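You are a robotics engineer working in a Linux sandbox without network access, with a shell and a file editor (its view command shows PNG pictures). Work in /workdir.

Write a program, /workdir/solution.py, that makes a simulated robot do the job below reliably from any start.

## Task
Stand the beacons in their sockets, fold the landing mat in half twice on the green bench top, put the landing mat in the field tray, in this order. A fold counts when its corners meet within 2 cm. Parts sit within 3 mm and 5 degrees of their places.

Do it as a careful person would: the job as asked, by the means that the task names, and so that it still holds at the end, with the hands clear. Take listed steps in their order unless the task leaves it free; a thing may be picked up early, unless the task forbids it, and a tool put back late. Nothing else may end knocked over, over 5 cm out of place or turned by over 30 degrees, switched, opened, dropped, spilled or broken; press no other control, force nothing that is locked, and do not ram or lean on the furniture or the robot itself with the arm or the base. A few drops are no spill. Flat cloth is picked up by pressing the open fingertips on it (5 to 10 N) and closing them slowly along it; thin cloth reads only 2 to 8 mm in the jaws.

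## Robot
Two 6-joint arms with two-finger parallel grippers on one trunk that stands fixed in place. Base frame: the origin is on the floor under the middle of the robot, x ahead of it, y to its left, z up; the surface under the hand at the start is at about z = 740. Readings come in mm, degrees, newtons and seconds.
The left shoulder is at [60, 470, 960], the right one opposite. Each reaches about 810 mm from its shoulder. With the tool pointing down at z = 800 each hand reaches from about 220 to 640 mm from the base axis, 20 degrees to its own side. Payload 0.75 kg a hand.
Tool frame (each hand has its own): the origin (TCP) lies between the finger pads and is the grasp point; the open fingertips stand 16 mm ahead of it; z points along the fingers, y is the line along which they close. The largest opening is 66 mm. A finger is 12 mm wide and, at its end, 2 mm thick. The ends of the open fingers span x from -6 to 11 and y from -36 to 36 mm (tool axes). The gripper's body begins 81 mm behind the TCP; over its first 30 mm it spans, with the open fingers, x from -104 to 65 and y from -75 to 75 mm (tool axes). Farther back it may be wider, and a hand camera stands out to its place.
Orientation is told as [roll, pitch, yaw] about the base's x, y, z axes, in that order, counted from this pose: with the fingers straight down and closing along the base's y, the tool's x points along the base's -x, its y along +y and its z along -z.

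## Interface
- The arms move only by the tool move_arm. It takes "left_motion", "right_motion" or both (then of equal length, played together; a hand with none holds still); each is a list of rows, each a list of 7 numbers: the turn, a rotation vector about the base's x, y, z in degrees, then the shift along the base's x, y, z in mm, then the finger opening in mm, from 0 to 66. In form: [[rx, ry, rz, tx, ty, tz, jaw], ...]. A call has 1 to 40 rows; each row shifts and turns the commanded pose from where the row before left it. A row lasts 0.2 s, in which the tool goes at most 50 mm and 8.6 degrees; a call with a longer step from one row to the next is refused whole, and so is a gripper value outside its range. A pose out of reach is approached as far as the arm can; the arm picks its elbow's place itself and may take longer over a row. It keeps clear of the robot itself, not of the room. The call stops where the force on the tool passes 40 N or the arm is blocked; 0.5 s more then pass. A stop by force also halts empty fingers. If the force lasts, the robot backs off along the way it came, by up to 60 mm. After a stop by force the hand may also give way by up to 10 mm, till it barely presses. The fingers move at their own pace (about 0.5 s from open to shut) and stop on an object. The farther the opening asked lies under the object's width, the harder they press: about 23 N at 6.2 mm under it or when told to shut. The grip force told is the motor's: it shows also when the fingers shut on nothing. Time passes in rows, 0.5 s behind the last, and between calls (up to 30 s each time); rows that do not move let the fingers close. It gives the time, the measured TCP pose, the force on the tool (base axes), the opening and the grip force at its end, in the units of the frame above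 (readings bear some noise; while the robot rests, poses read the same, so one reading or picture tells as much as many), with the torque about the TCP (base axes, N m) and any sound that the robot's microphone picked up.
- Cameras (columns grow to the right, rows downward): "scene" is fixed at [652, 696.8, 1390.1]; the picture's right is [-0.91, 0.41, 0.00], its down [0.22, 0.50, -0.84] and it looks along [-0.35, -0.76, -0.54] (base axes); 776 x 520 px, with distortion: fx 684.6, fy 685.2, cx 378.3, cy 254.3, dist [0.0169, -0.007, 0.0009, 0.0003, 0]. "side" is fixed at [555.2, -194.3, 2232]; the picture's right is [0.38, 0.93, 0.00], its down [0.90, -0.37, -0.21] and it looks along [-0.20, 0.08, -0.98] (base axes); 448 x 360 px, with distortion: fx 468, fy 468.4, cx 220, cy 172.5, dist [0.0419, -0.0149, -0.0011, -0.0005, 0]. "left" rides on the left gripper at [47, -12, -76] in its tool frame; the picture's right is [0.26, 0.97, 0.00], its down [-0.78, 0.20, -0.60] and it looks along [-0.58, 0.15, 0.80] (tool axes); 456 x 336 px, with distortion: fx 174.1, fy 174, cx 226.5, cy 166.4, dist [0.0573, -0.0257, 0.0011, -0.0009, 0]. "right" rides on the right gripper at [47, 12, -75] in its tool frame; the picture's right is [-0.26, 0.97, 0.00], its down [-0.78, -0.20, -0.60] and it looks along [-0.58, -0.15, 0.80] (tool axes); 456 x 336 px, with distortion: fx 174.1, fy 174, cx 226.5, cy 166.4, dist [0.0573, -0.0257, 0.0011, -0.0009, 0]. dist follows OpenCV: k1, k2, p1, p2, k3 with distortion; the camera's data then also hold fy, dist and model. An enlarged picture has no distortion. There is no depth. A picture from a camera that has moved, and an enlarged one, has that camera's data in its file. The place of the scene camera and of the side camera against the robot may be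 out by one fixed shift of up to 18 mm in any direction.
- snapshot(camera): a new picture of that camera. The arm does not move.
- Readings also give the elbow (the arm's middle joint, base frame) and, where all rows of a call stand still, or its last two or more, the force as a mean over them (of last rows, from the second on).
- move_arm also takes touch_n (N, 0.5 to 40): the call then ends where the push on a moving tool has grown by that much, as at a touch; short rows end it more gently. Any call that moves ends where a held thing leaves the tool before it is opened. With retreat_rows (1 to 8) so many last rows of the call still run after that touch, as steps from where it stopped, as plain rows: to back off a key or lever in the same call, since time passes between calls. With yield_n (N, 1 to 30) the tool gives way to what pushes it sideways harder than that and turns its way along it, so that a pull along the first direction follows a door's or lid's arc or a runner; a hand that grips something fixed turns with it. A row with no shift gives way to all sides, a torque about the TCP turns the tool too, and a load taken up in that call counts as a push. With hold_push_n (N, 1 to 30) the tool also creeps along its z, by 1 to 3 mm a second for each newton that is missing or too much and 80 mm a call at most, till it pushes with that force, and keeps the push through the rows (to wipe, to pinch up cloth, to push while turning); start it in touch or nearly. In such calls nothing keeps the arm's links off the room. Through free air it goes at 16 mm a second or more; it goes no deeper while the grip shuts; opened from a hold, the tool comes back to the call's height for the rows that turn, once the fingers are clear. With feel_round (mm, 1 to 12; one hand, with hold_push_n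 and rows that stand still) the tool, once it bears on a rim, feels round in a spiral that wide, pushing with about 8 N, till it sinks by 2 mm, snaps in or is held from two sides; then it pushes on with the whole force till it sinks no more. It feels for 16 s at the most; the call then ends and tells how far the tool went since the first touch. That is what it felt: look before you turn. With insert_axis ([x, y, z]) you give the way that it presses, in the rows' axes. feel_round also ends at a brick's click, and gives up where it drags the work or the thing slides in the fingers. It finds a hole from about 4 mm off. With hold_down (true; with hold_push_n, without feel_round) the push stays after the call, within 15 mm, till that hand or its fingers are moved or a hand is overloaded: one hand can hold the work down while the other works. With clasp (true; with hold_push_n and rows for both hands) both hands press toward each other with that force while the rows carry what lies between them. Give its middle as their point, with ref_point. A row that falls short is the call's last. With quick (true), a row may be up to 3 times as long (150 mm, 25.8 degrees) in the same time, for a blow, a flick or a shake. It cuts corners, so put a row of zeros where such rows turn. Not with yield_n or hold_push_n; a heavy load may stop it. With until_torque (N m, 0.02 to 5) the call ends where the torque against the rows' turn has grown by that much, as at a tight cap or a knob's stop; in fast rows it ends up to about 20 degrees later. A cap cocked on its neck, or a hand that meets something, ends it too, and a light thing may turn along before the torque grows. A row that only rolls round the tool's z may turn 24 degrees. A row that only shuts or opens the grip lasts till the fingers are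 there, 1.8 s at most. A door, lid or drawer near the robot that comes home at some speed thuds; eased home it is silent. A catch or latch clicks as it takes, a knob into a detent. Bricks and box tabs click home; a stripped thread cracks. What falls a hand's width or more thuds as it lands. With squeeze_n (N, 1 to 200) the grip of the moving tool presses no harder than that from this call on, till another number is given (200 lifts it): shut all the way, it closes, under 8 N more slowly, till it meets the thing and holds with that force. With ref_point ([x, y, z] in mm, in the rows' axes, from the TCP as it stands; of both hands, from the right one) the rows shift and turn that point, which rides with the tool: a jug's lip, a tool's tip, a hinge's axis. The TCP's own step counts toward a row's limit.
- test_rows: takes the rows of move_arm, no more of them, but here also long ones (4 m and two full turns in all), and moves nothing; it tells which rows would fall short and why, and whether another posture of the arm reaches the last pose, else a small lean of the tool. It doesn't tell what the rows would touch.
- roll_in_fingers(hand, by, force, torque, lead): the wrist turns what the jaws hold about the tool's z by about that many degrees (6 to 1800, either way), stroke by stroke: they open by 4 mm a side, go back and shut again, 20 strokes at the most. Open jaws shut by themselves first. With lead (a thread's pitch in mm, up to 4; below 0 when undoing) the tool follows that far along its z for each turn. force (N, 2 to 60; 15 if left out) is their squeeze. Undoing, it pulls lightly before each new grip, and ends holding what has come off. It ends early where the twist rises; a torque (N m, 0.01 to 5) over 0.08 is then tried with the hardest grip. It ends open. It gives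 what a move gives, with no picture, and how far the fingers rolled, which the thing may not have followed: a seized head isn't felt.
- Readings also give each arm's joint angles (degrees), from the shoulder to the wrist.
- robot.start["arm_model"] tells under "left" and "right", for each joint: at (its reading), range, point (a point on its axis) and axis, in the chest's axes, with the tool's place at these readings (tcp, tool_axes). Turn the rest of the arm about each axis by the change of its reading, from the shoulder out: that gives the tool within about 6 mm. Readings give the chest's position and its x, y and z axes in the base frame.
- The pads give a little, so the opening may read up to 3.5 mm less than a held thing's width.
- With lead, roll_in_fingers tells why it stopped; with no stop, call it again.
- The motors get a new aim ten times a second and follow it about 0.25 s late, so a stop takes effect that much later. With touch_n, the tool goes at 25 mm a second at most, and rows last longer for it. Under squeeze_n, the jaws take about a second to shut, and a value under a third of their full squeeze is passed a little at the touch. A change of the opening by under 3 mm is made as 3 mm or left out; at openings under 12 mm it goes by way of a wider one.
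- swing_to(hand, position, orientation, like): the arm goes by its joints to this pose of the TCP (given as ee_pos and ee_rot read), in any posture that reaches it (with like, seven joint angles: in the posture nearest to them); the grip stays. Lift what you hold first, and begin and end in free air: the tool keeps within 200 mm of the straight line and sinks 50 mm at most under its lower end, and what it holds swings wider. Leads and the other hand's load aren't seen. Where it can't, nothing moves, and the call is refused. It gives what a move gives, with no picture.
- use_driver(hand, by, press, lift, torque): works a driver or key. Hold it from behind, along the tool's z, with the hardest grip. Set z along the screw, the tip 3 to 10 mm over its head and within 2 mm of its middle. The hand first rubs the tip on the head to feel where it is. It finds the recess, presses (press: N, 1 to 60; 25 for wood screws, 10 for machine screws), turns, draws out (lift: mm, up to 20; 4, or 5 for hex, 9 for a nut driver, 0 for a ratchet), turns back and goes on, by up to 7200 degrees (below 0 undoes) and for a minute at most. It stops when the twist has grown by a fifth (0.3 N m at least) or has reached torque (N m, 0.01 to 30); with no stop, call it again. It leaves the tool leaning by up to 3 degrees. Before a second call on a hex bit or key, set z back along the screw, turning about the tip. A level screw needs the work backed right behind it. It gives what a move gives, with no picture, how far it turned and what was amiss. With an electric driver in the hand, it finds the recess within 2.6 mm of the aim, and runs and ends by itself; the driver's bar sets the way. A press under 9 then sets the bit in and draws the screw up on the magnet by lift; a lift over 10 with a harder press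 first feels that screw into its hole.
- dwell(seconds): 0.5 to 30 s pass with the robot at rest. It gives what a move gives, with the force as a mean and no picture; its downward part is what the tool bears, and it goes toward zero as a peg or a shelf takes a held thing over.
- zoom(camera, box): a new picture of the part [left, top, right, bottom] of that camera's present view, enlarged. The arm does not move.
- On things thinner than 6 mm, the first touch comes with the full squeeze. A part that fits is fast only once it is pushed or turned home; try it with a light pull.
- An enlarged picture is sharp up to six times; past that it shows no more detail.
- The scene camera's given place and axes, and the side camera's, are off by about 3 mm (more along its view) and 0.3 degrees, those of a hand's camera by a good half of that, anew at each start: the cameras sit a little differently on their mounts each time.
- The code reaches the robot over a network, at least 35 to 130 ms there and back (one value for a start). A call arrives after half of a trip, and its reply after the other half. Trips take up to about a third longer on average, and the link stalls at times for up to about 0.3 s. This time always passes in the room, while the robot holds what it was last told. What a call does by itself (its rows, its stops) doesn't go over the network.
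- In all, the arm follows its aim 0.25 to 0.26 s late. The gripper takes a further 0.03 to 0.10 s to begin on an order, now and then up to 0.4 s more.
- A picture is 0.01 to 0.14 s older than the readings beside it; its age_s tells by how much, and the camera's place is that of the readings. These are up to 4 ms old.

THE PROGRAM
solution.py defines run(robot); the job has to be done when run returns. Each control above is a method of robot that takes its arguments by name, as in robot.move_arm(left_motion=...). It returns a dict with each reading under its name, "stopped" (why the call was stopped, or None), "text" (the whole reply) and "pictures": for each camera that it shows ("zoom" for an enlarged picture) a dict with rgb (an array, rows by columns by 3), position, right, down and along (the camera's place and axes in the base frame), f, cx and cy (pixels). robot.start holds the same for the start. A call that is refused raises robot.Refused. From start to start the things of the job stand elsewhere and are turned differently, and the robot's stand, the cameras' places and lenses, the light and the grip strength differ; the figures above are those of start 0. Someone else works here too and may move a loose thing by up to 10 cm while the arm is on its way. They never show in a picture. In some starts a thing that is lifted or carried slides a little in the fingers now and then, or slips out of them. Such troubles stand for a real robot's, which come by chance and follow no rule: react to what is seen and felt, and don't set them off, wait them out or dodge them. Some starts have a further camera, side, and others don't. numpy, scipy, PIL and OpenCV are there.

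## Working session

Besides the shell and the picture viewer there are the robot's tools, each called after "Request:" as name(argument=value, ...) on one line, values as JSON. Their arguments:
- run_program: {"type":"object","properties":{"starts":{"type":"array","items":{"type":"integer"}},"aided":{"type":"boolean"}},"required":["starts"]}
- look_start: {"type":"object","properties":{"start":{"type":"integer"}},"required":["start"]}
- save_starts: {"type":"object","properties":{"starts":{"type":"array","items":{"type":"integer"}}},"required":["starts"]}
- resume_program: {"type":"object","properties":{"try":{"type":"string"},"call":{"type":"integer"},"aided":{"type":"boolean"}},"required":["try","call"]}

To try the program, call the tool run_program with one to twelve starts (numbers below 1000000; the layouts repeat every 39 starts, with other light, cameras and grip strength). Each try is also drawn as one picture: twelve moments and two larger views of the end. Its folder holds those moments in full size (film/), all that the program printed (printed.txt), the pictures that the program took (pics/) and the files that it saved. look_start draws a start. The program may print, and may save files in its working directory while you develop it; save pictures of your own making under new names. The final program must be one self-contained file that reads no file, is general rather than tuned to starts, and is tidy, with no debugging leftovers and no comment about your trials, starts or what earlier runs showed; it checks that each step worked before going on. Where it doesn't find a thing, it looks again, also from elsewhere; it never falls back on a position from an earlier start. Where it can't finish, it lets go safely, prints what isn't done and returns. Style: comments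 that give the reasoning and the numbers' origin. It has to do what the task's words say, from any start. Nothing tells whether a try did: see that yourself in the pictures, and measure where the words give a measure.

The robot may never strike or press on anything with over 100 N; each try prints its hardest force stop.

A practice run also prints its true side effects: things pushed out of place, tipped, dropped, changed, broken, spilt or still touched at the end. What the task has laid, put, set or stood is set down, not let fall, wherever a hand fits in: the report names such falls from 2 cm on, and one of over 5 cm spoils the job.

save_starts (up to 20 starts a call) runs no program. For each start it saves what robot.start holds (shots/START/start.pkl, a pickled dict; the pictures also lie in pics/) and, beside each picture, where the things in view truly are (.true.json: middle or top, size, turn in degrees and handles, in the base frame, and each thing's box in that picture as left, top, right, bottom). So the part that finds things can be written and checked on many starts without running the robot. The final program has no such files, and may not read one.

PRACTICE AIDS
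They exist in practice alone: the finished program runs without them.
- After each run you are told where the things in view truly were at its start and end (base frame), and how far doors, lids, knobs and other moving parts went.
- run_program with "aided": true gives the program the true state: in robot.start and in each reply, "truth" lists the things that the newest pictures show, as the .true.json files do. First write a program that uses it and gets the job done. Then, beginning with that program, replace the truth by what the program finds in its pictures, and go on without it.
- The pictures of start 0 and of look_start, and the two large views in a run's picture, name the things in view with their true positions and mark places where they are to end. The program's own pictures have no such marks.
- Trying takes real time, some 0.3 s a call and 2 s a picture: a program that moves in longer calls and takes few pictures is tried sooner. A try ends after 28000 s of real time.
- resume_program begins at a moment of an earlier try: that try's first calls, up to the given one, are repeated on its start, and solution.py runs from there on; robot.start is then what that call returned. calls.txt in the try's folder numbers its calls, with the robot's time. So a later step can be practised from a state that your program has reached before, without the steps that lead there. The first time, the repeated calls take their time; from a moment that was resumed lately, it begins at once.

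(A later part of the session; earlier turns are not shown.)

View /workdir/start0/pics/000_scene.png

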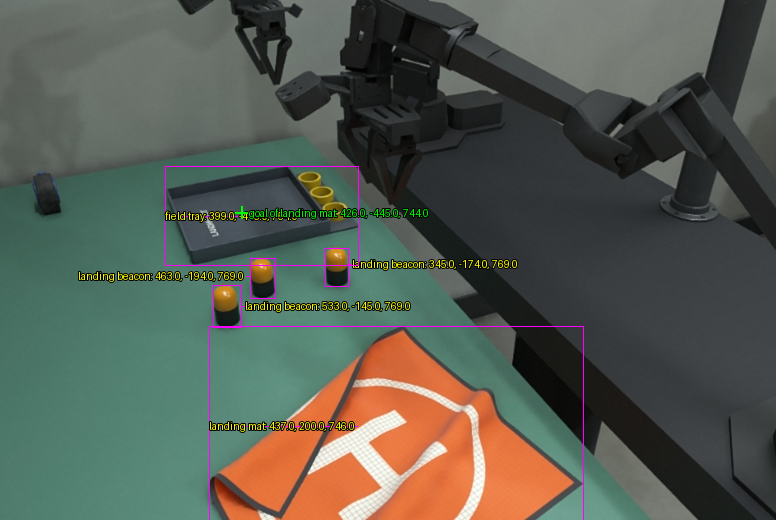

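View /workdir/start0/pics/000_side.png

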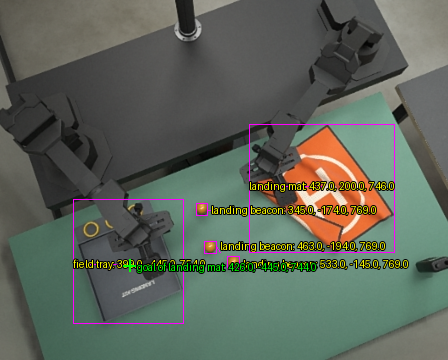

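```bash
cd /workdir && sed -n '/# ---- folding/,$p' dev/old_60_030.py | head -150; cat src/50_pinch.py
```

```text
    # ---- folding

    def fold_over(self, targets, length, over):
        """Lay the held edge on the far one, along an arc about the crease that is to form.
        `targets` are the far corners, each with its way out, for the hands that look for them;
        `over(back, height)` gives both poses that far short of the targets."""
        rig = self.rig

        def arc(angle):
            forward, height = (length / 2 - 14) * way(angle)
            return length / 2 - forward, height

        for points, reach in (((arc(100), arc(80)), 80), ((arc(50),), 45), (((36, 58),), 22)):
            self.move([over(*point) for point in points], step=22.0)
            for side, (guess, outward) in targets.items():
                tip = corner_near(rig.hand_view(side)[0], guess, outward, reach)
                targets[side] = guess if tip is None else tip, outward
                say('AIM', side, tip is not None, rnd(targets[side][0]), 'nearest true', rnd(min(own()[:, :2] - targets[side][0], key=norm)))  #DEV
        self.move([over(DEV["flop"] + 4, 30)], step=18.0)
        self.move([over(DEV['flop'], 14)])
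        rig.settle(over(DEV['flop'], DEV['low']), within=2.5, degrees=2, tries=2)
        self.check(SIDES)
        dev_state(rig, 'BEFORE', hands=list(targets)); say('  aim', rnd([t[0] for t in targets.values()]))  #DEV
        rig.set_jaws(dict.fromkeys(SIDES, 10))
        if DEV['wipe']:
            ahead = over(DEV['flop'] - DEV['wipe'], DEV['low'])
            rig.go(ahead, step=9.0)
            dev_state(rig, 'WIPED')  #DEV
        rig.rise(SIDES, 90, 20.0)

    def fold_once(self):
        holds = self.take_near_edge()
        insets = {side: hold.inset + 1 for side, hold in holds.items()}
        span = MAT + 2 - sum(insets.values())
        self.spread(span - 3)
        targets = {side: (np.array([420.0, MIDLINE + 172 * out]), np.array([1.0, out])) for side, out in OUTWARD.items()}

        def over(back, height):
            edge = targets["left"][0] - targets["right"][0]
            along, extra = unit(edge), max(0.0, norm(edge) - sum(insets.values()) - span) / 2
            return {side: reaching(side, at_height(targets[side][0] - out * (insets[side] + extra) * along
                                                   + back * left_of(along), BENCH + height),
                                   tool_axes(heading_of(-out * along))) for side, out in OUTWARD.items()}

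        self.fold_over(targets, MAT - holds["left"].bite, over)

    def end_holds(self, strip):
        """The strip is only 155 mm wide. The right hand stands on its open corner; the left leans
        in from the robot's side to the crease, as far as it takes to clear the right."""
        corners = sorted((c.tip for c in strip.corners()), key=lambda p: p[1])
        (crease, pair), far_end = sorted(corners[:2], key=lambda p: p[0]), corners[2:]
        lengthwise = unit(sum(far_end) - crease - pair)
        across = -left_of(lengthwise)

        def holds(left, right):
            return {"left": Hold(crease + 15 * across, across, lengthwise, 0.0, left, DEV['jaws2'], outside=3.0),
                    "right": Hold(pair, across, lengthwise, -15.0, right, DEV['jaws2'], outside=3.0)}

        def margin(holds):
            poses = {side: hold.pose() for side, hold in holds.items()}
            return min(gap_between(*poses.values()) - 10, stand_clearance(poses["left"]),
                       *(reach_to_spare(*item) + 5 for item in poses.items()), 16)

        holds = max((holds(left, right) for right in range(0, -21, -4) for left in range(16, 43, 2)), key=margin)
        say('F2 holds', rnd([h.edge for h in holds.values()]), [h.lean for h in holds.values()], 'gap', rnd(gap_between(holds["left"].pose(), holds["right"].pose())), 'spare', rnd([reach_to_spare(s, holds[s].pose()) for s in SIDES]), 'stand', rnd(stand_clearance(holds['left'].pose())))  #DEV
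        return holds

    def fold_again(self, strip):
        """The right hand cannot reach the strip's left end, so the strip is first drawn to the right."""
        rig = self.rig
        holds = self.end_holds(strip)
        rig.go({side: hold.pose(130).shifted([0, 110 * OUTWARD[side], 0]) for side, hold in holds.items()}, step=48.0)
        DEV['down'] = True  #DEV
        holds = self.pincher.take(holds)
        DEV['down'] = False; brief(rig, 'EASED', 'right')  #DEV
        hold, grip = holds["right"], rig.tips("right")[:2]
        offsets = {"left": 0.985 * (rig.tips("left")[:2] - grip), "right": 0.0}

        def both(point, height):
            return {side: reaching(side, at_height(point + offsets[side], BENCH + height),
                                   tool_axes(heading_of(hold.along), holds[side].lean), sideways=True) for side in SIDES}

        drawn = grip - (grip[1] + 168) * hold.inward
        self.move([both((grip + drawn) / 2, 60), both(drawn, 120)], step=20.0)
        dev_state(rig, 'DRAWN', hands=['right'])  #DEV
        targets = {"right": (drawn + 215 * hold.inward - hold.inset * hold.along, hold.inward + hold.along)}
        self.fold_over(targets, MAT - 8 - hold.bite,
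                       lambda back, height: both(targets["right"][0] + hold.inset * hold.along - back * hold.inward, height))

    def squeeze(self, tip, inward, by, floor=BENCH, sides=SIDES):
        """With the outer finger on a corner that stands out, close the fingers by `by`."""
        rig, jaws = self.rig, float(np.clip(by + 12, 46, 62))
        options = [(side, Hold(tip + jaws / 2 * inward, sense * left_of(inward), inward, 0.0, jaws=jaws, floor=floor, on_edge=False).within_reach(side))
                   for side in sides for sense in (1, -1) if sense * left_of(inward) @ unit(tip - SHOULDER[side][:2]) > -0.3]
        side, hold = min(options, key=lambda o: abs(o[1].lean) + 20 * max(0, 18 - reach_to_spare(o[0], o[1].pose())))
        self.pincher.level(self.pincher.come_down({side: hold}))
        brief(rig, 'DOWN %s %s %.0f' % (side, rnd(inward, 2), jaws), side)  #DEV
        rest = max(jaws - by, 12.0)
        rig.play({side: [(np.zeros(3), np.zeros(3), jaw) for jaw in (*np.arange(jaws - 4, rest + 2, -4), rest, rest, rest)]},
                 hold_push_n=PUSH, insert_axis=DOWN)
        brief(rig, 'SHUT %.0f' % rig.opening(side), side)  #DEV
        rig.rise([side], 70, 20.0)
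        self.room.forget_mat()

    # ---- into the tray

    def stow(self, packet, outward):
        """Taken by its last crease, the packet trails with its layers in place."""
        rig, room = self.rig, self.room
        corners = sorted((c.tip for c in packet.corners()), key=lambda p: p @ outward)
        near, far = sorted(corners[:2], key=lambda p: -p @ left_of(outward))
        along = way(heading_of(outward) - 90 + np.clip(wrap(heading_of(far - near) - heading_of(outward) + 90), -25, 25))
        inward = left_of(along)
        depth = (np.mean(corners[2:], 0) - (near + far) / 2) @ inward
        room.look_at_tray()
        self.pincher.take({"right": Hold((near + far) / 2, along, inward, 0.0, jaws=DEV['sjaws'], tilt=0.0, outside=6.0).within_reach("right")}, level=False)
        tray = room.tray

        def at(left, height):
            return {"right": tips_at(at_height(tray.middle + left * left_of(tray.ahead), BENCH + height), tool_axes(heading_of(tray.ahead)))}

        end = -(depth / 2 + 5)
        dev_state(rig, 'SPINE')  #DEV
        rig.rise(["right"], 25)
        if DEV['over'] > 50: self.move([at(235, 30), at(160, 58), at(0, 58), at(end + 15, 38)], step=15.0)
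        else: self.move([at(200, 20), at(150, 44), at(90, 44), at(40, 26), at(end + 15, 22)], step=15.0)
        rig.settle(at(end, 16), within=3, degrees=2)
        rig.set_jaws({"right": 20})
        rig.rise(["right"], 90, 20.0)


# ---------------------------------------------------------------- taking hold of cloth

PINCH_JAWS = 46.0      # narrower pinches only push the cloth together; wider ones crease more of it
OUTSIDE = 4.0          # the outer finger stands on the bench, this far off the edge
INSET = 13.0           # from a corner along its edge: the whole 12 mm finger stays on the cloth
CLOTH = 0.3            # held cloth reads 0.6 mm or more, empty jaws read 0
PUSH = 8.0             # the task's 5 to 10 N
INNER_BEARS = 0.17     # N m: the push on a fingertip 23 mm off the middle gives 0.2 and more


class Hold(NamedTuple):
    """A pinch across an edge of the cloth, `inset` from a corner's tip (0: no corner is near).
    The hand looks along the edge, and comes down with its outer finger lower by `tilt`."""
    tip: np.ndarray
    along: np.ndarray
    inward: np.ndarray
    inset: float = INSET
    lean: float = 0.0
    jaws: float = PINCH_JAWS
    tilt: float = 3.5
    floor: float = BENCH
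    on_edge: bool = True
    outside: float = OUTSIDE

    @property
    def edge(self):
        return self.tip + self.inset * self.along

    @property
    def bite(self):
        """The length of cloth that the pinch takes up."""
        return self.jaws - self.outside

    @property
    def axis(self):
        """Turning about this lowers the inner finger."""
        return at_height(left_of(self.inward), 0)

    def pose(self, height=0.0, more_tilt=0.0):
        middle = self.edge + self.on_edge * (self.jaws / 2 - self.outside) * self.inward
        R = turn(-(self.tilt + more_tilt) * self.axis) @ tool_axes(heading_of(self.along), self.lean)
        return tips_at(at_height(middle, self.floor + height), R)

    def within_reach(self, side):
        """The same pinch with the least lean that lets the arm get there."""
        return min((self._replace(lean=lean) for lean in range(-40, 46, 5)),
                   key=lambda hold: abs(hold.lean) + 20 * max(0, 18 - reach_to_spare(side, hold.pose())))


def corner_near(view, guess, outward, radius):
    """The point of the mat's outline near `guess` that lies farthest `outward`; None if the
    picture doesn't show one with bench round it."""
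    plan = Plan([view], guess - 150, guess + 150)
    outline = Mat(plan).outline
    if outline is None or not (norm(outline - guess) < radius).any():
        return None
    near = outline[norm(outline - guess) < radius]
    tip = near[(near @ outward).argmax()].astype(float)
    save_plan('corner', plan, [outline], [guess, tip]); say('  corner d%d' % DEV['n'], rnd(tip), 'was', rnd(guess))  #DEV
    seen = plan.at(morph(plan.known, cv2.MORPH_ERODE, 3), [tip])[0] > 0.5
    return tip if seen and norm(tip - guess) < radius - 3 else None


def edge_near(view, hold):
    """The hold, shifted so that its outer finger just misses the outermost layer."""
    plan = Plan([view], hold.edge - 110, hold.edge + 110)
    outline = Mat(plan).outline
    if outline is None or not hold.on_edge:
        return hold
    save_plan('edge', plan, [outline], [hold.edge])  #DEV
    across, along = (outline - hold.edge) @ hold.inward, (outline - hold.edge) @ hold.along
    near = (np.abs(along) < 9) & (np.abs(across) < 25) & (plan.at(morph(plan.known, cv2.MORPH_ERODE, 3), outline) > 0.5)
    if near.sum() < 8:
        return hold
    say('  edge d%d off %.1f' % (DEV['n'], np.percentile(across[near], 20)))  #DEV
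    return hold._replace(tip=hold.tip + np.percentile(across[near], 20) * hold.inward)


class Pincher:
    """Pinches edges of the mat with one hand or with both at once."""

    def __init__(self, rig, room):
        self.rig, self.room = rig, room

    def pinch(self, holds, level=True):
        rig = self.rig
        holds = self.come_down(holds)
        self.level(holds) if level else self.press(holds, 3.0)
        if DEV.get('down'): brief(rig, 'DOWN', list(holds)[-1])  #DEV
        rig.play({side: [(np.zeros(3), np.zeros(3), jaw) for jaw in (*(hold.jaws - np.arange(4, 25, 4)), 0, 0)]
                  for side, hold in holds.items()}, hold_push_n=PUSH if level else 3.0, insert_axis=DOWN)
        if DEV.get('down'): brief(rig, 'SHUT %.1f' % rig.opening(list(holds)[-1]), list(holds)[-1])  #DEV
        self.room.forget_mat()
        return holds

    def take(self, holds, level=True):
        """Pinch and ease off the bench. Returns the holds, with the insets as they came out."""
        rig, taken = self.rig, {}
        for attempt in range(3):
            wanted = self.pinch({side: hold for side, hold in holds.items() if side not in taken}, level or attempt > 0)
            insets = {side: (rig.tips(side)[:2] - hold.tip) @ hold.along for side, hold in wanted.items()}
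            weak = [side for side in wanted if rig.readings[side + "_finger_force"] < 12]
            if weak:      # the gripper stopped at the first touch
                rig.play({side: [(np.zeros(3), np.zeros(3), jaw) for jaw in (3.5, 0.0)] for side in weak})
            rig.rise(wanted, 20, 12.0)
            say('PINCH', [(s, rig.opening(s), rig.readings[s + '_finger_force'], rnd(insets[s]), rnd(rig.tips(s))) for s in wanted])  #DEV
            taken.update({side: hold._replace(inset=insets[side]) for side, hold in wanted.items()
                          if rig.opening(side) > CLOTH})
            if len(taken) == len(holds):
                return taken
            holds = {**holds, **wanted}
        raise Trouble("the mat could not be pinched")

    def come_down(self, holds):
        """Close in on the edges by the hands' own pictures. The hands only sink and untilt, since
        the joints' friction shifts a hand whenever it reverses."""
        rig, room = self.rig, self.room
        rig.rise(holds, 70)
        rig.go({side: hold.pose(80, 2) for side, hold in holds.items()}, step=48.0,
               jaws={side: hold.jaws for side, hold in holds.items()}, squeeze_n=20)
        for side, hold in holds.items():
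            view = rig.hand_view(side, room.marks)[0]
            tip = corner_near(view, hold.tip, -np.sign(hold.inset) * hold.along - hold.inward, 60) if hold.inset else None
            holds[side] = edge_near(view, hold) if tip is None else hold._replace(tip=tip)
        rig.go({side: hold.pose(45, 2) for side, hold in holds.items()})
        holds = {side: edge_near(rig.hand_view(side, room.marks)[0], hold) for side, hold in holds.items()}
        for height, tilt in ((28, 1.5), (20, 1.0), (15, 0.5), (12, 0.0)):
            rig.go({side: hold.pose(height, tilt) for side, hold in holds.items()})
        return holds

    def press(self, sides, push=PUSH):
        """The soft arm needs some 25 mm of creep to cross the gap and build up the push."""
        rig = self.rig
        for _ in range(3):
            if not rig.hold_still(sides, 13, hold_push_n=push, hold_down=True, insert_axis=DOWN):
                break

    def level(self, holds):
        """A pinch needs both fingertips down, which takes the closing line level within a degree;
        the readings don't tell it that well. So each hand lands on its outer finger and rolls
        until the torque shows that the inner one bears."""
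        rig = self.rig
        self.press(holds)
        rolls, rolled = dict.fromkeys(holds, 0.7), dict.fromkeys(holds, 0)
        for _ in range(18):
            rig.play({side: [(rolls[side] * hold.axis, np.zeros(3), hold.jaws)] + [(np.zeros(3), np.zeros(3), hold.jaws)] * 2
                      for side, hold in holds.items()}, hold_push_n=PUSH, hold_down=True, insert_axis=DOWN)
            for side, hold in holds.items():
                bears = np.array(rig.readings[side + "_torque"]) @ hold.axis < -INNER_BEARS
                DEV.setdefault('T' + side, []).append((rnd(np.degrees(np.arcsin(rig.pose(side).R[:, 2] @ at_height(hold.inward, 0))), 1), rnd(100 * np.array(rig.readings[side + "_torque"]) @ hold.axis)))  #DEV
                if rolls[side] < 0:
                    rolls[side] = 0.7
                elif rolls[side] and bears:      # at the very first step it may have borne all along
                    rolls[side] = 0.0 if rolled[side] else -3.5
                rolled[side] += 1
            if not any(rolls.values()):
                break
        for side in holds:      # the touch also tells the hand's true height
            say('  LEVEL', side, 'z', rnd(rig.tips(side)[2] - BENCH, 1), 'off', rnd((rig.tips(side)[:2] - holds[side].edge) @ holds[side].inward - holds[side].on_edge * (holds[side].jaws / 2 - holds[side].outside), 1), DEV.pop('T' + side))  #DEV
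            rig.error[side] = rig.error[side].shifted((holds[side].floor - rig.tips(side)[2]) * UP)
```

```bash
cd /workdir && for d in runs/030_start*; do echo "== $d"; grep -E "^VAR|FOLD1|F2=|IN=|PINCH2|rel |HELD2|BEFORE2|LOW2" $d/log.txt | cut -c1-170; done; for s in 1 17 3 6 7 20 11 14 16 19 24 33; do echo "== $s"; grep -E "AIM|FOLD1|HALF|BEFORE" runs/039_start$s/log.txt | cut -c1-220; done
```

```text
== runs/030_start1
VAR inset 13.0 low 9 jaws2 66.0 second (11, 14, 40) over 58
== runs/030_start11
VAR inset 9.0 low 9 jaws2 66.0 second (11, 14, 40) over 44
FOLD1 err [1, -5, 1] [-5, 6, 13] open 0.47
F2= [[5, -4, 1], [-6, 10, 9], [-7, -3, 15], [7, -3, 0]] at [420, 68] spread 21 flat 18 open 0.2
IN= [[-6, 11, 4], [2, 16, 9], [18, -16, 18], [-15, -10, 4]] at [440, -378] spread 39 flat 36 open 0.16
== runs/030_start14
VAR inset 9.0 low 4 jaws2 66.0 second (6, 22, 54) over 44
FOLD1 err [17, -7, 0] [15, 15, 8] open 0.46
F2= [[16, 14, 0], [-3, 12, 16], [-16, -36, 2], [4, 10, 0]] at [381, 72] spread 59 flat 59 open 0.2
IN= [[-6, 25, 4], [10, 3, 18], [-2, -37, 9], [-2, 9, 4]] at [427, -446] spread 62 flat 62 open 0.17
== runs/030_start16
VAR inset 9.0 low 9 jaws2 66.0 second (9, 3, 0) over 58
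FOLD1 err [-5, -10, 4] [20, 8, 11] open 0.42
F2= [[21, 6, 4], [6, 50, 5], [-39, -74, 25], [13, 17, 0]] at [367, 45] spread 133 flat 132 open 0.21
== runs/030_start17
VAR inset 13.0 low 4 jaws2 66.0 second (6, 22, 54) over 58
FOLD1 err [-1, -1, 1] [13, 15, 11] open 0.44
F2= [[1, -1, 2], [8, 15, 1], [-9, -5, 15], [-1, -8, 0]] at [419, 99] spread 30 flat 26 open 0.19
IN= [[-25, 7, 6], [20, 14, 13], [10, -15, 16], [-4, -6, 4]] at [477, -422] spread 46 flat 46 open 0.15
== runs/030_start19
VAR inset 9.0 low 4 jaws2 56.0 second (11, 14, 40) over 58
FOLD1 err [-2, -8, 3] [12, 9, 2] open 0.47
F2= [[-8, -14, 1], [5, 30, 4], [4, 2, 8], [0, -19, 0]] at [433, 88] spread 50 flat 49 open 0.22
IN= [[-26, -1, 6], [-10, 44, 5], [39, -18, 7], [-3, -26, 4]] at [460, -393] spread 79 flat 79 open 0.21
== runs/030_start20
VAR inset 13.0 low 4 jaws2 56.0 second (9, 3, 0) over 58
FOLD1 err [-7, -5, 11] [-18, 0, 6] open 0.46
F2= [[4, -6, 1], [-16, 6, 16], [3, 7, 11], [9, -6, 0]] at [429, 85] spread 32 flat 28 open 0.22
IN= [[-8, -4, 4], [-10, 9, 17], [9, 5, 13], [9, -11, 4]] at [492, -452] spread 31 flat 28 open 0.2
== runs/030_start24
VAR inset 9.0 low 9 jaws2 56.0 second (6, 22, 54) over 44
FOLD1 err [-2, -4, 7] [-17, 4, 1] open 0.45
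F2= [[-8, 25, 0], [-5, -33, 20], [7, -14, 5], [6, 22, 0]] at [405, 72] spread 62 flat 59 open 0.18
IN= [[-15, 19, 5], [8, -22, 39], [17, -18, 6], [-9, 21, 4]] at [479, -416] spread 59 flat 50 open 0.16
== runs/030_start3
VAR inset 13.0 low 9 jaws2 66.0 second (9, 3, 0) over 44
FOLD1 err [3, -4, 6] [9, 12, 6] open 0.45
F2= [[8, -13, 1], [-8, 27, 9], [-7, 2, 15], [8, -15, 0]] at [433, 93] spread 46 flat 45 open 0.21
IN= [[-21, 5, 4], [19, 11, 4], [20, -9, 16], [-18, -7, 4]] at [467, -422] spread 44 flat 42 open 0.17
== runs/030_start33
VAR inset 9.0 low 4 jaws2 56.0 second (9, 3, 0) over 44
FOLD1 err [2, -13, 4] [22, 6, 5] open 0.39
F2= [[11, -19, 5], [-14, 40, 0], [-12, -11, 6], [16, -10, 0]] at [358, 105] spread 64 flat 64 open 0.21
IN= [[12, -10, 9], [-32, 35, 10], [10, -11, 8], [9, -14, 4]] at [448, -393] spread 64 flat 64 open 0.19
== runs/030_start6
VAR inset 13.0 low 4 jaws2 56.0 second (11, 14, 40) over 44
FOLD1 err [-2, -9, 2] [-5, 0, 1] open 0.43
F2= [[-26, 13, 0], [14, -8, 4], [28, -15, 9], [-15, 10, 0]] at [401, 72] spread 61 flat 60 open 0.2
IN= [[-25, 5, 5], [8, -1, 8], [29, -14, 15], [-12, 10, 4]] at [473, -417] spread 59 flat 58 open 0.17
== runs/030_start7
VAR inset 13.0 low 9 jaws2 56.0 second (6, 22, 54) over 58
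FOLD1 err [-2, -11, 7] [0, 16, 5] open 0.45
F2= [[2, -2, 1], [-10, 1, 3], [3, 1, 8], [6, 1, 0]] at [423, 61] spread 16 flat 16 open 0.19
IN= [[4, -2, 5], [-9, 0, 5], [5, -4, 15], [-1, 7, 4]] at [494, -408] spread 18 flat 15 open 0.18
== 1
HALF [[564, 235, 128], [557, -121, 103], [305, -117, 0], [329, 209, 6]] tips [[559, 225, 122], [560, -105, 114]] far 326 open 0.68
AIM left True [334, 209] nearest true [4, 0]
AIM right True [315, -115] nearest true [-2, -2]
AIM left True [342, 210] nearest true [4, -1]
AIM right True [302, -117] nearest true [0, -3]
AIM left True [349, 205] nearest true [2, -1]
AIM right True [288, -119] nearest true [2, -3]
BEFORE [[357, 198, 15], [287, -126, 2], [274, -120, 0], [352, 202, 1]] tips [[352, 189, 7], [294, -107, 6]] far 330 open 0.41
FOLD1 err [9, 3, 6] [17, -5, 0] open 0.43
== 17
HALF [[564, 237, 123], [562, -121, 107], [318, -119, 0], [328, 205, 0]] tips [[562, 226, 120], [560, -104, 115]] far 323 open 0.67
AIM left True [337, 210] nearest true [-4, -5]
AIM right True [321, -116] nearest true [3, -4]
AIM left True [335, 209] nearest true [-2, -5]
AIM right True [322, -118] nearest true [1, -2]
AIM left True [334, 209] nearest true [-1, -4]
AIM right True [320, -117] nearest true [2, -3]
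BEFORE [[340, 204, 13], [322, -123, 1], [317, -119, 0], [334, 204, 0]] tips [[338, 197, 7], [324, -107, 6]] far 322 open 0.38
FOLD1 err [-4, 9, 3] [6, -5, 0] open 0.39
== 3
HALF [[561, 235, 126], [552, -118, 120], [319, -123, 3], [336, 218, 13]] tips [[560, 227, 123], [561, -107, 121]] far 341 open 0.65
AIM left True [341, 219] nearest true [-4, -2]
AIM right True [323, -124] nearest true [-3, 3]
AIM left True [342, 219] nearest true [-4, -2]
AIM right True [318, -126] nearest true [-4, 6]
AIM left True [342, 218] nearest true [-3, -1]
AIM right True [316, -124] nearest true [-3, 4]
BEFORE [[349, 212, 11], [311, -120, 0], [306, -118, 0], [334, 209, 12]] tips [[346, 203, 7], [322, -112, 5]] far 328 open 0.41
FOLD1 err [11, 13, -8] [9, -5, -1] open 0.42
== 6
HALF [[563, 236, 129], [559, -110, 104], [383, -105, 0], [357, 189, 17]] tips [[560, 225, 121], [560, -101, 111]] far 295 open 0.53
AIM left True [363, 196] nearest true [3, -10]
AIM right True [367, -116] nearest true [19, -1]
AIM left True [366, 195] nearest true [4, -10]
AIM right True [362, -118] nearest true [17, -1]
AIM left True [369, 196] nearest true [2, -11]
AIM right True [362, -116] nearest true [17, -3]
BEFORE [[375, 190, 18], [363, -109, 8], [372, -124, 0], [374, 194, 10]] tips [[374, 181, 7], [367, -100, 8]] far 318 open 0.35
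FOLD1 err [-9, 0, 9] [1, 19, 6] open 0.38
== 7
HALF [[563, 239, 121], [561, -117, 114], [302, -129, 0], [353, 210, 5]] tips [[561, 226, 119], [563, -103, 116]] far 342 open 0.69
AIM left True [351, 202] nearest true [6, 8]
AIM right True [306, -126] nearest true [0, -3]
AIM left True [353, 188] nearest true [16, 13]
AIM right True [288, -128] nearest true [0, -3]
AIM left True [359, 186] nearest true [16, 11]
AIM right True [286, -128] nearest true [1, -3]
BEFORE [[363, 181, 10], [287, -128, 5], [284, -132, 0], [387, 175, 0]] tips [[359, 170, 8], [294, -114, 7]] far 323 open 0.39
FOLD1 err [-25, 16, 15] [6, 3, 1] open 0.41
== 20
HALF [[567, 233, 121], [544, -107, 97], [297, -118, 6], [307, 211, 3]] tips [[565, 223, 115], [559, -101, 114]] far 329 open 0.73
AIM left True [312, 213] nearest true [0, -2]
AIM right True [301, -121] nearest true [-1, 1]
AIM left True [315, 215] nearest true [-1, -4]
AIM right True [298, -118] nearest true [0, -1]
AIM left True [318, 218] nearest true [-3, -4]
AIM right True [297, -118] nearest true [0, -1]
BEFORE [[323, 211, 14], [287, -119, 0], [294, -119, 0], [313, 213, 0]] tips [[322, 203, 7], [302, -103, 5]] far 332 open 0.4
FOLD1 err [10, 2, 5] [-7, 1, 0] open 0.4
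== 11
HALF [[560, 232, 123], [561, -119, 113], [298, -116, 0], [297, 212, 6]] tips [[559, 228, 119], [563, -104, 117]] far 327 open 0.75
AIM left True [304, 215] nearest true [-1, -5]
AIM right True [301, -117] nearest true [0, -1]
AIM left True [307, 217] nearest true [-3, -6]
AIM right True [295, -116] nearest true [2, -2]
AIM left True [306, 215] nearest true [-1, -4]
AIM right True [296, -117] nearest true [0, -1]
BEFORE [[312, 209, 11], [298, -117, 5], [285, -117, 5], [306, 211, 2]] tips [[311, 202, 7], [301, -102, 6]] far 328 open 0.44
FOLD1 err [3, 10, 5] [12, -4, 0] open 0.45
== 14
HALF [[560, 233, 124], [556, -111, 107], [303, -127, 0], [306, 202, 7]] tips [[562, 224, 118], [564, -103, 113]] far 328 open 0.72
AIM left True [314, 205] nearest true [-3, -4]
AIM right True [313, -126] nearest true [-5, -2]
AIM left True [316, 206] nearest true [-4, -4]
AIM right True [311, -125] nearest true [-3, -3]
AIM left True [314, 203] nearest true [-2, -3]
AIM right True [310, -125] nearest true [-2, -3]
BEFORE [[316, 198, 12], [304, -121, 3], [306, -128, 0], [308, 204, 0]] tips [[318, 188, 7], [315, -110, 8]] far 331 open 0.39
FOLD1 err [-6, -5, 2] [-2, 9, 0] open 0.4
== 16
HALF [[560, 234, 118], [559, -110, 105], [311, -125, 1], [324, 179, 0]] tips [[561, 226, 118], [560, -102, 115]] far 304 open 0.69
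AIM left True [337, 204] nearest true [-5, -25]
AIM right True [310, -120] nearest true [-3, -3]
AIM left True [344, 200] nearest true [-7, -21]
AIM right True [302, -121] nearest true [0, -6]
AIM left True [346, 198] nearest true [-7, -22]
AIM right True [301, -124] nearest true [0, -4]
BEFORE [[351, 191, 7], [311, -121, 4], [288, -125, 0], [342, 177, 0]] tips [[350, 182, 8], [309, -110, 8]] far 306 open 0.42
FOLD1 err [5, 18, 16] [26, 4, 3] open 0.43
== 19
HALF [[563, 234, 122], [555, -111, 104], [305, -126, 0], [307, 213, 4]] tips [[561, 228, 118], [561, -104, 115]] far 338 open 0.72
AIM left True [316, 221] nearest true [-2, -5]
AIM right True [307, -125] nearest true [0, -1]
AIM left True [318, 223] nearest true [-3, -7]
AIM right True [305, -129] nearest true [0, 2]
AIM left True [321, 221] nearest true [-1, -4]
AIM right True [304, -129] nearest true [0, 2]
BEFORE [[327, 216, 11], [295, -124, 0], [304, -130, 0], [320, 217, 2]] tips [[325, 208, 7], [309, -116, 5]] far 347 open 0.4
FOLD1 err [0, -1, 8] [-14, 8, 0] open 0.4
== 24
HALF [[564, 235, 126], [558, -108, 105], [425, -134, 0], [335, 181, 7]] tips [[562, 226, 121], [562, -99, 118]] far 327 open 0.54
AIM left True [341, 188] nearest true [-2, -3]
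AIM right True [383, -91] nearest true [48, -41]
AIM left True [342, 188] nearest true [-2, -3]
AIM right True [386, -93] nearest true [45, -40]
AIM left True [341, 188] nearest true [-1, -2]
AIM right True [391, -95] nearest true [39, 18]
BEFORE [[348, 182, 16], [401, -82, 11], [440, -127, 6], [332, 183, 1]] tips [[350, 173, 9], [393, -74, 9]] far 328 open 0.35
FOLD1 err [10, 4, 6] [-34, 40, 8] open 0.36
== 33
HALF [[562, 233, 120], [552, -107, 97], [345, -149, 0], [317, 193, 5]] tips [[561, 223, 119], [562, -102, 115]] far 343 open 0.65
AIM left True [334, 196] nearest true [-7, -4]
AIM right False [318, -115] nearest true [29, -33]
AIM left True [333, 198] nearest true [-5, -5]
AIM right True [346, -145] nearest true [0, -3]
AIM left True [333, 198] nearest true [-4, -5]
AIM right True [346, -149] nearest true [0, -2]
BEFORE [[337, 192, 9], [353, -135, 1], [343, -152, 0], [331, 197, 1]] tips [[339, 185, 8], [351, -128, 8]] far 349 open 0.4
FOLD1 err [0, -2, 9] [11, 22, 1] open 0.41
```

```bash
cd /workdir && ls runs/039_start1/ | head -40; python3 dev/kv.py 4 380 0 $(for s in 1 17 3 6 7 20 11 14 16 19 24 33; do ls runs/039_start$s/k*_F1.pkl; done)
```

```text
calls.txt
d001_fit_scene.png
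d002_mat.png
d003_fit_right.png
d004_fit_right_BAD.png
d005_fit_right_BAD.png
d006_fit_right_BAD.png
d007_fit_right_BAD.png
d008_fit_right.png
d009_fit_right_BAD.png
d010_fit_right_BAD.png
d011_fit_right.png
d012_fit_right.png
d013_fit_right.png
d014_fit_right.png
d015_fit_right.png
d016_fit_right.png
d017_fit_right.png
d018_fit_right.png
d019_fit_right.png
d020_fit_right.png
d021_fit_right.png
d022_fit_right.png
d023_fit_right.png
d024_fit_right.png
d025_fit_right.png
d026_fit_right.png
d027_fit_right.png
d028_fit_right.png
d029_fit_right.png
d030_fit_right.png
d031_fit_right.png
d032_mat.png
d033_fit_left.png
d034_corner.png
d035_fit_right.png
d036_corner.png
d037_fit_left.png
d038_edge.png
d039_fit_right.png
```

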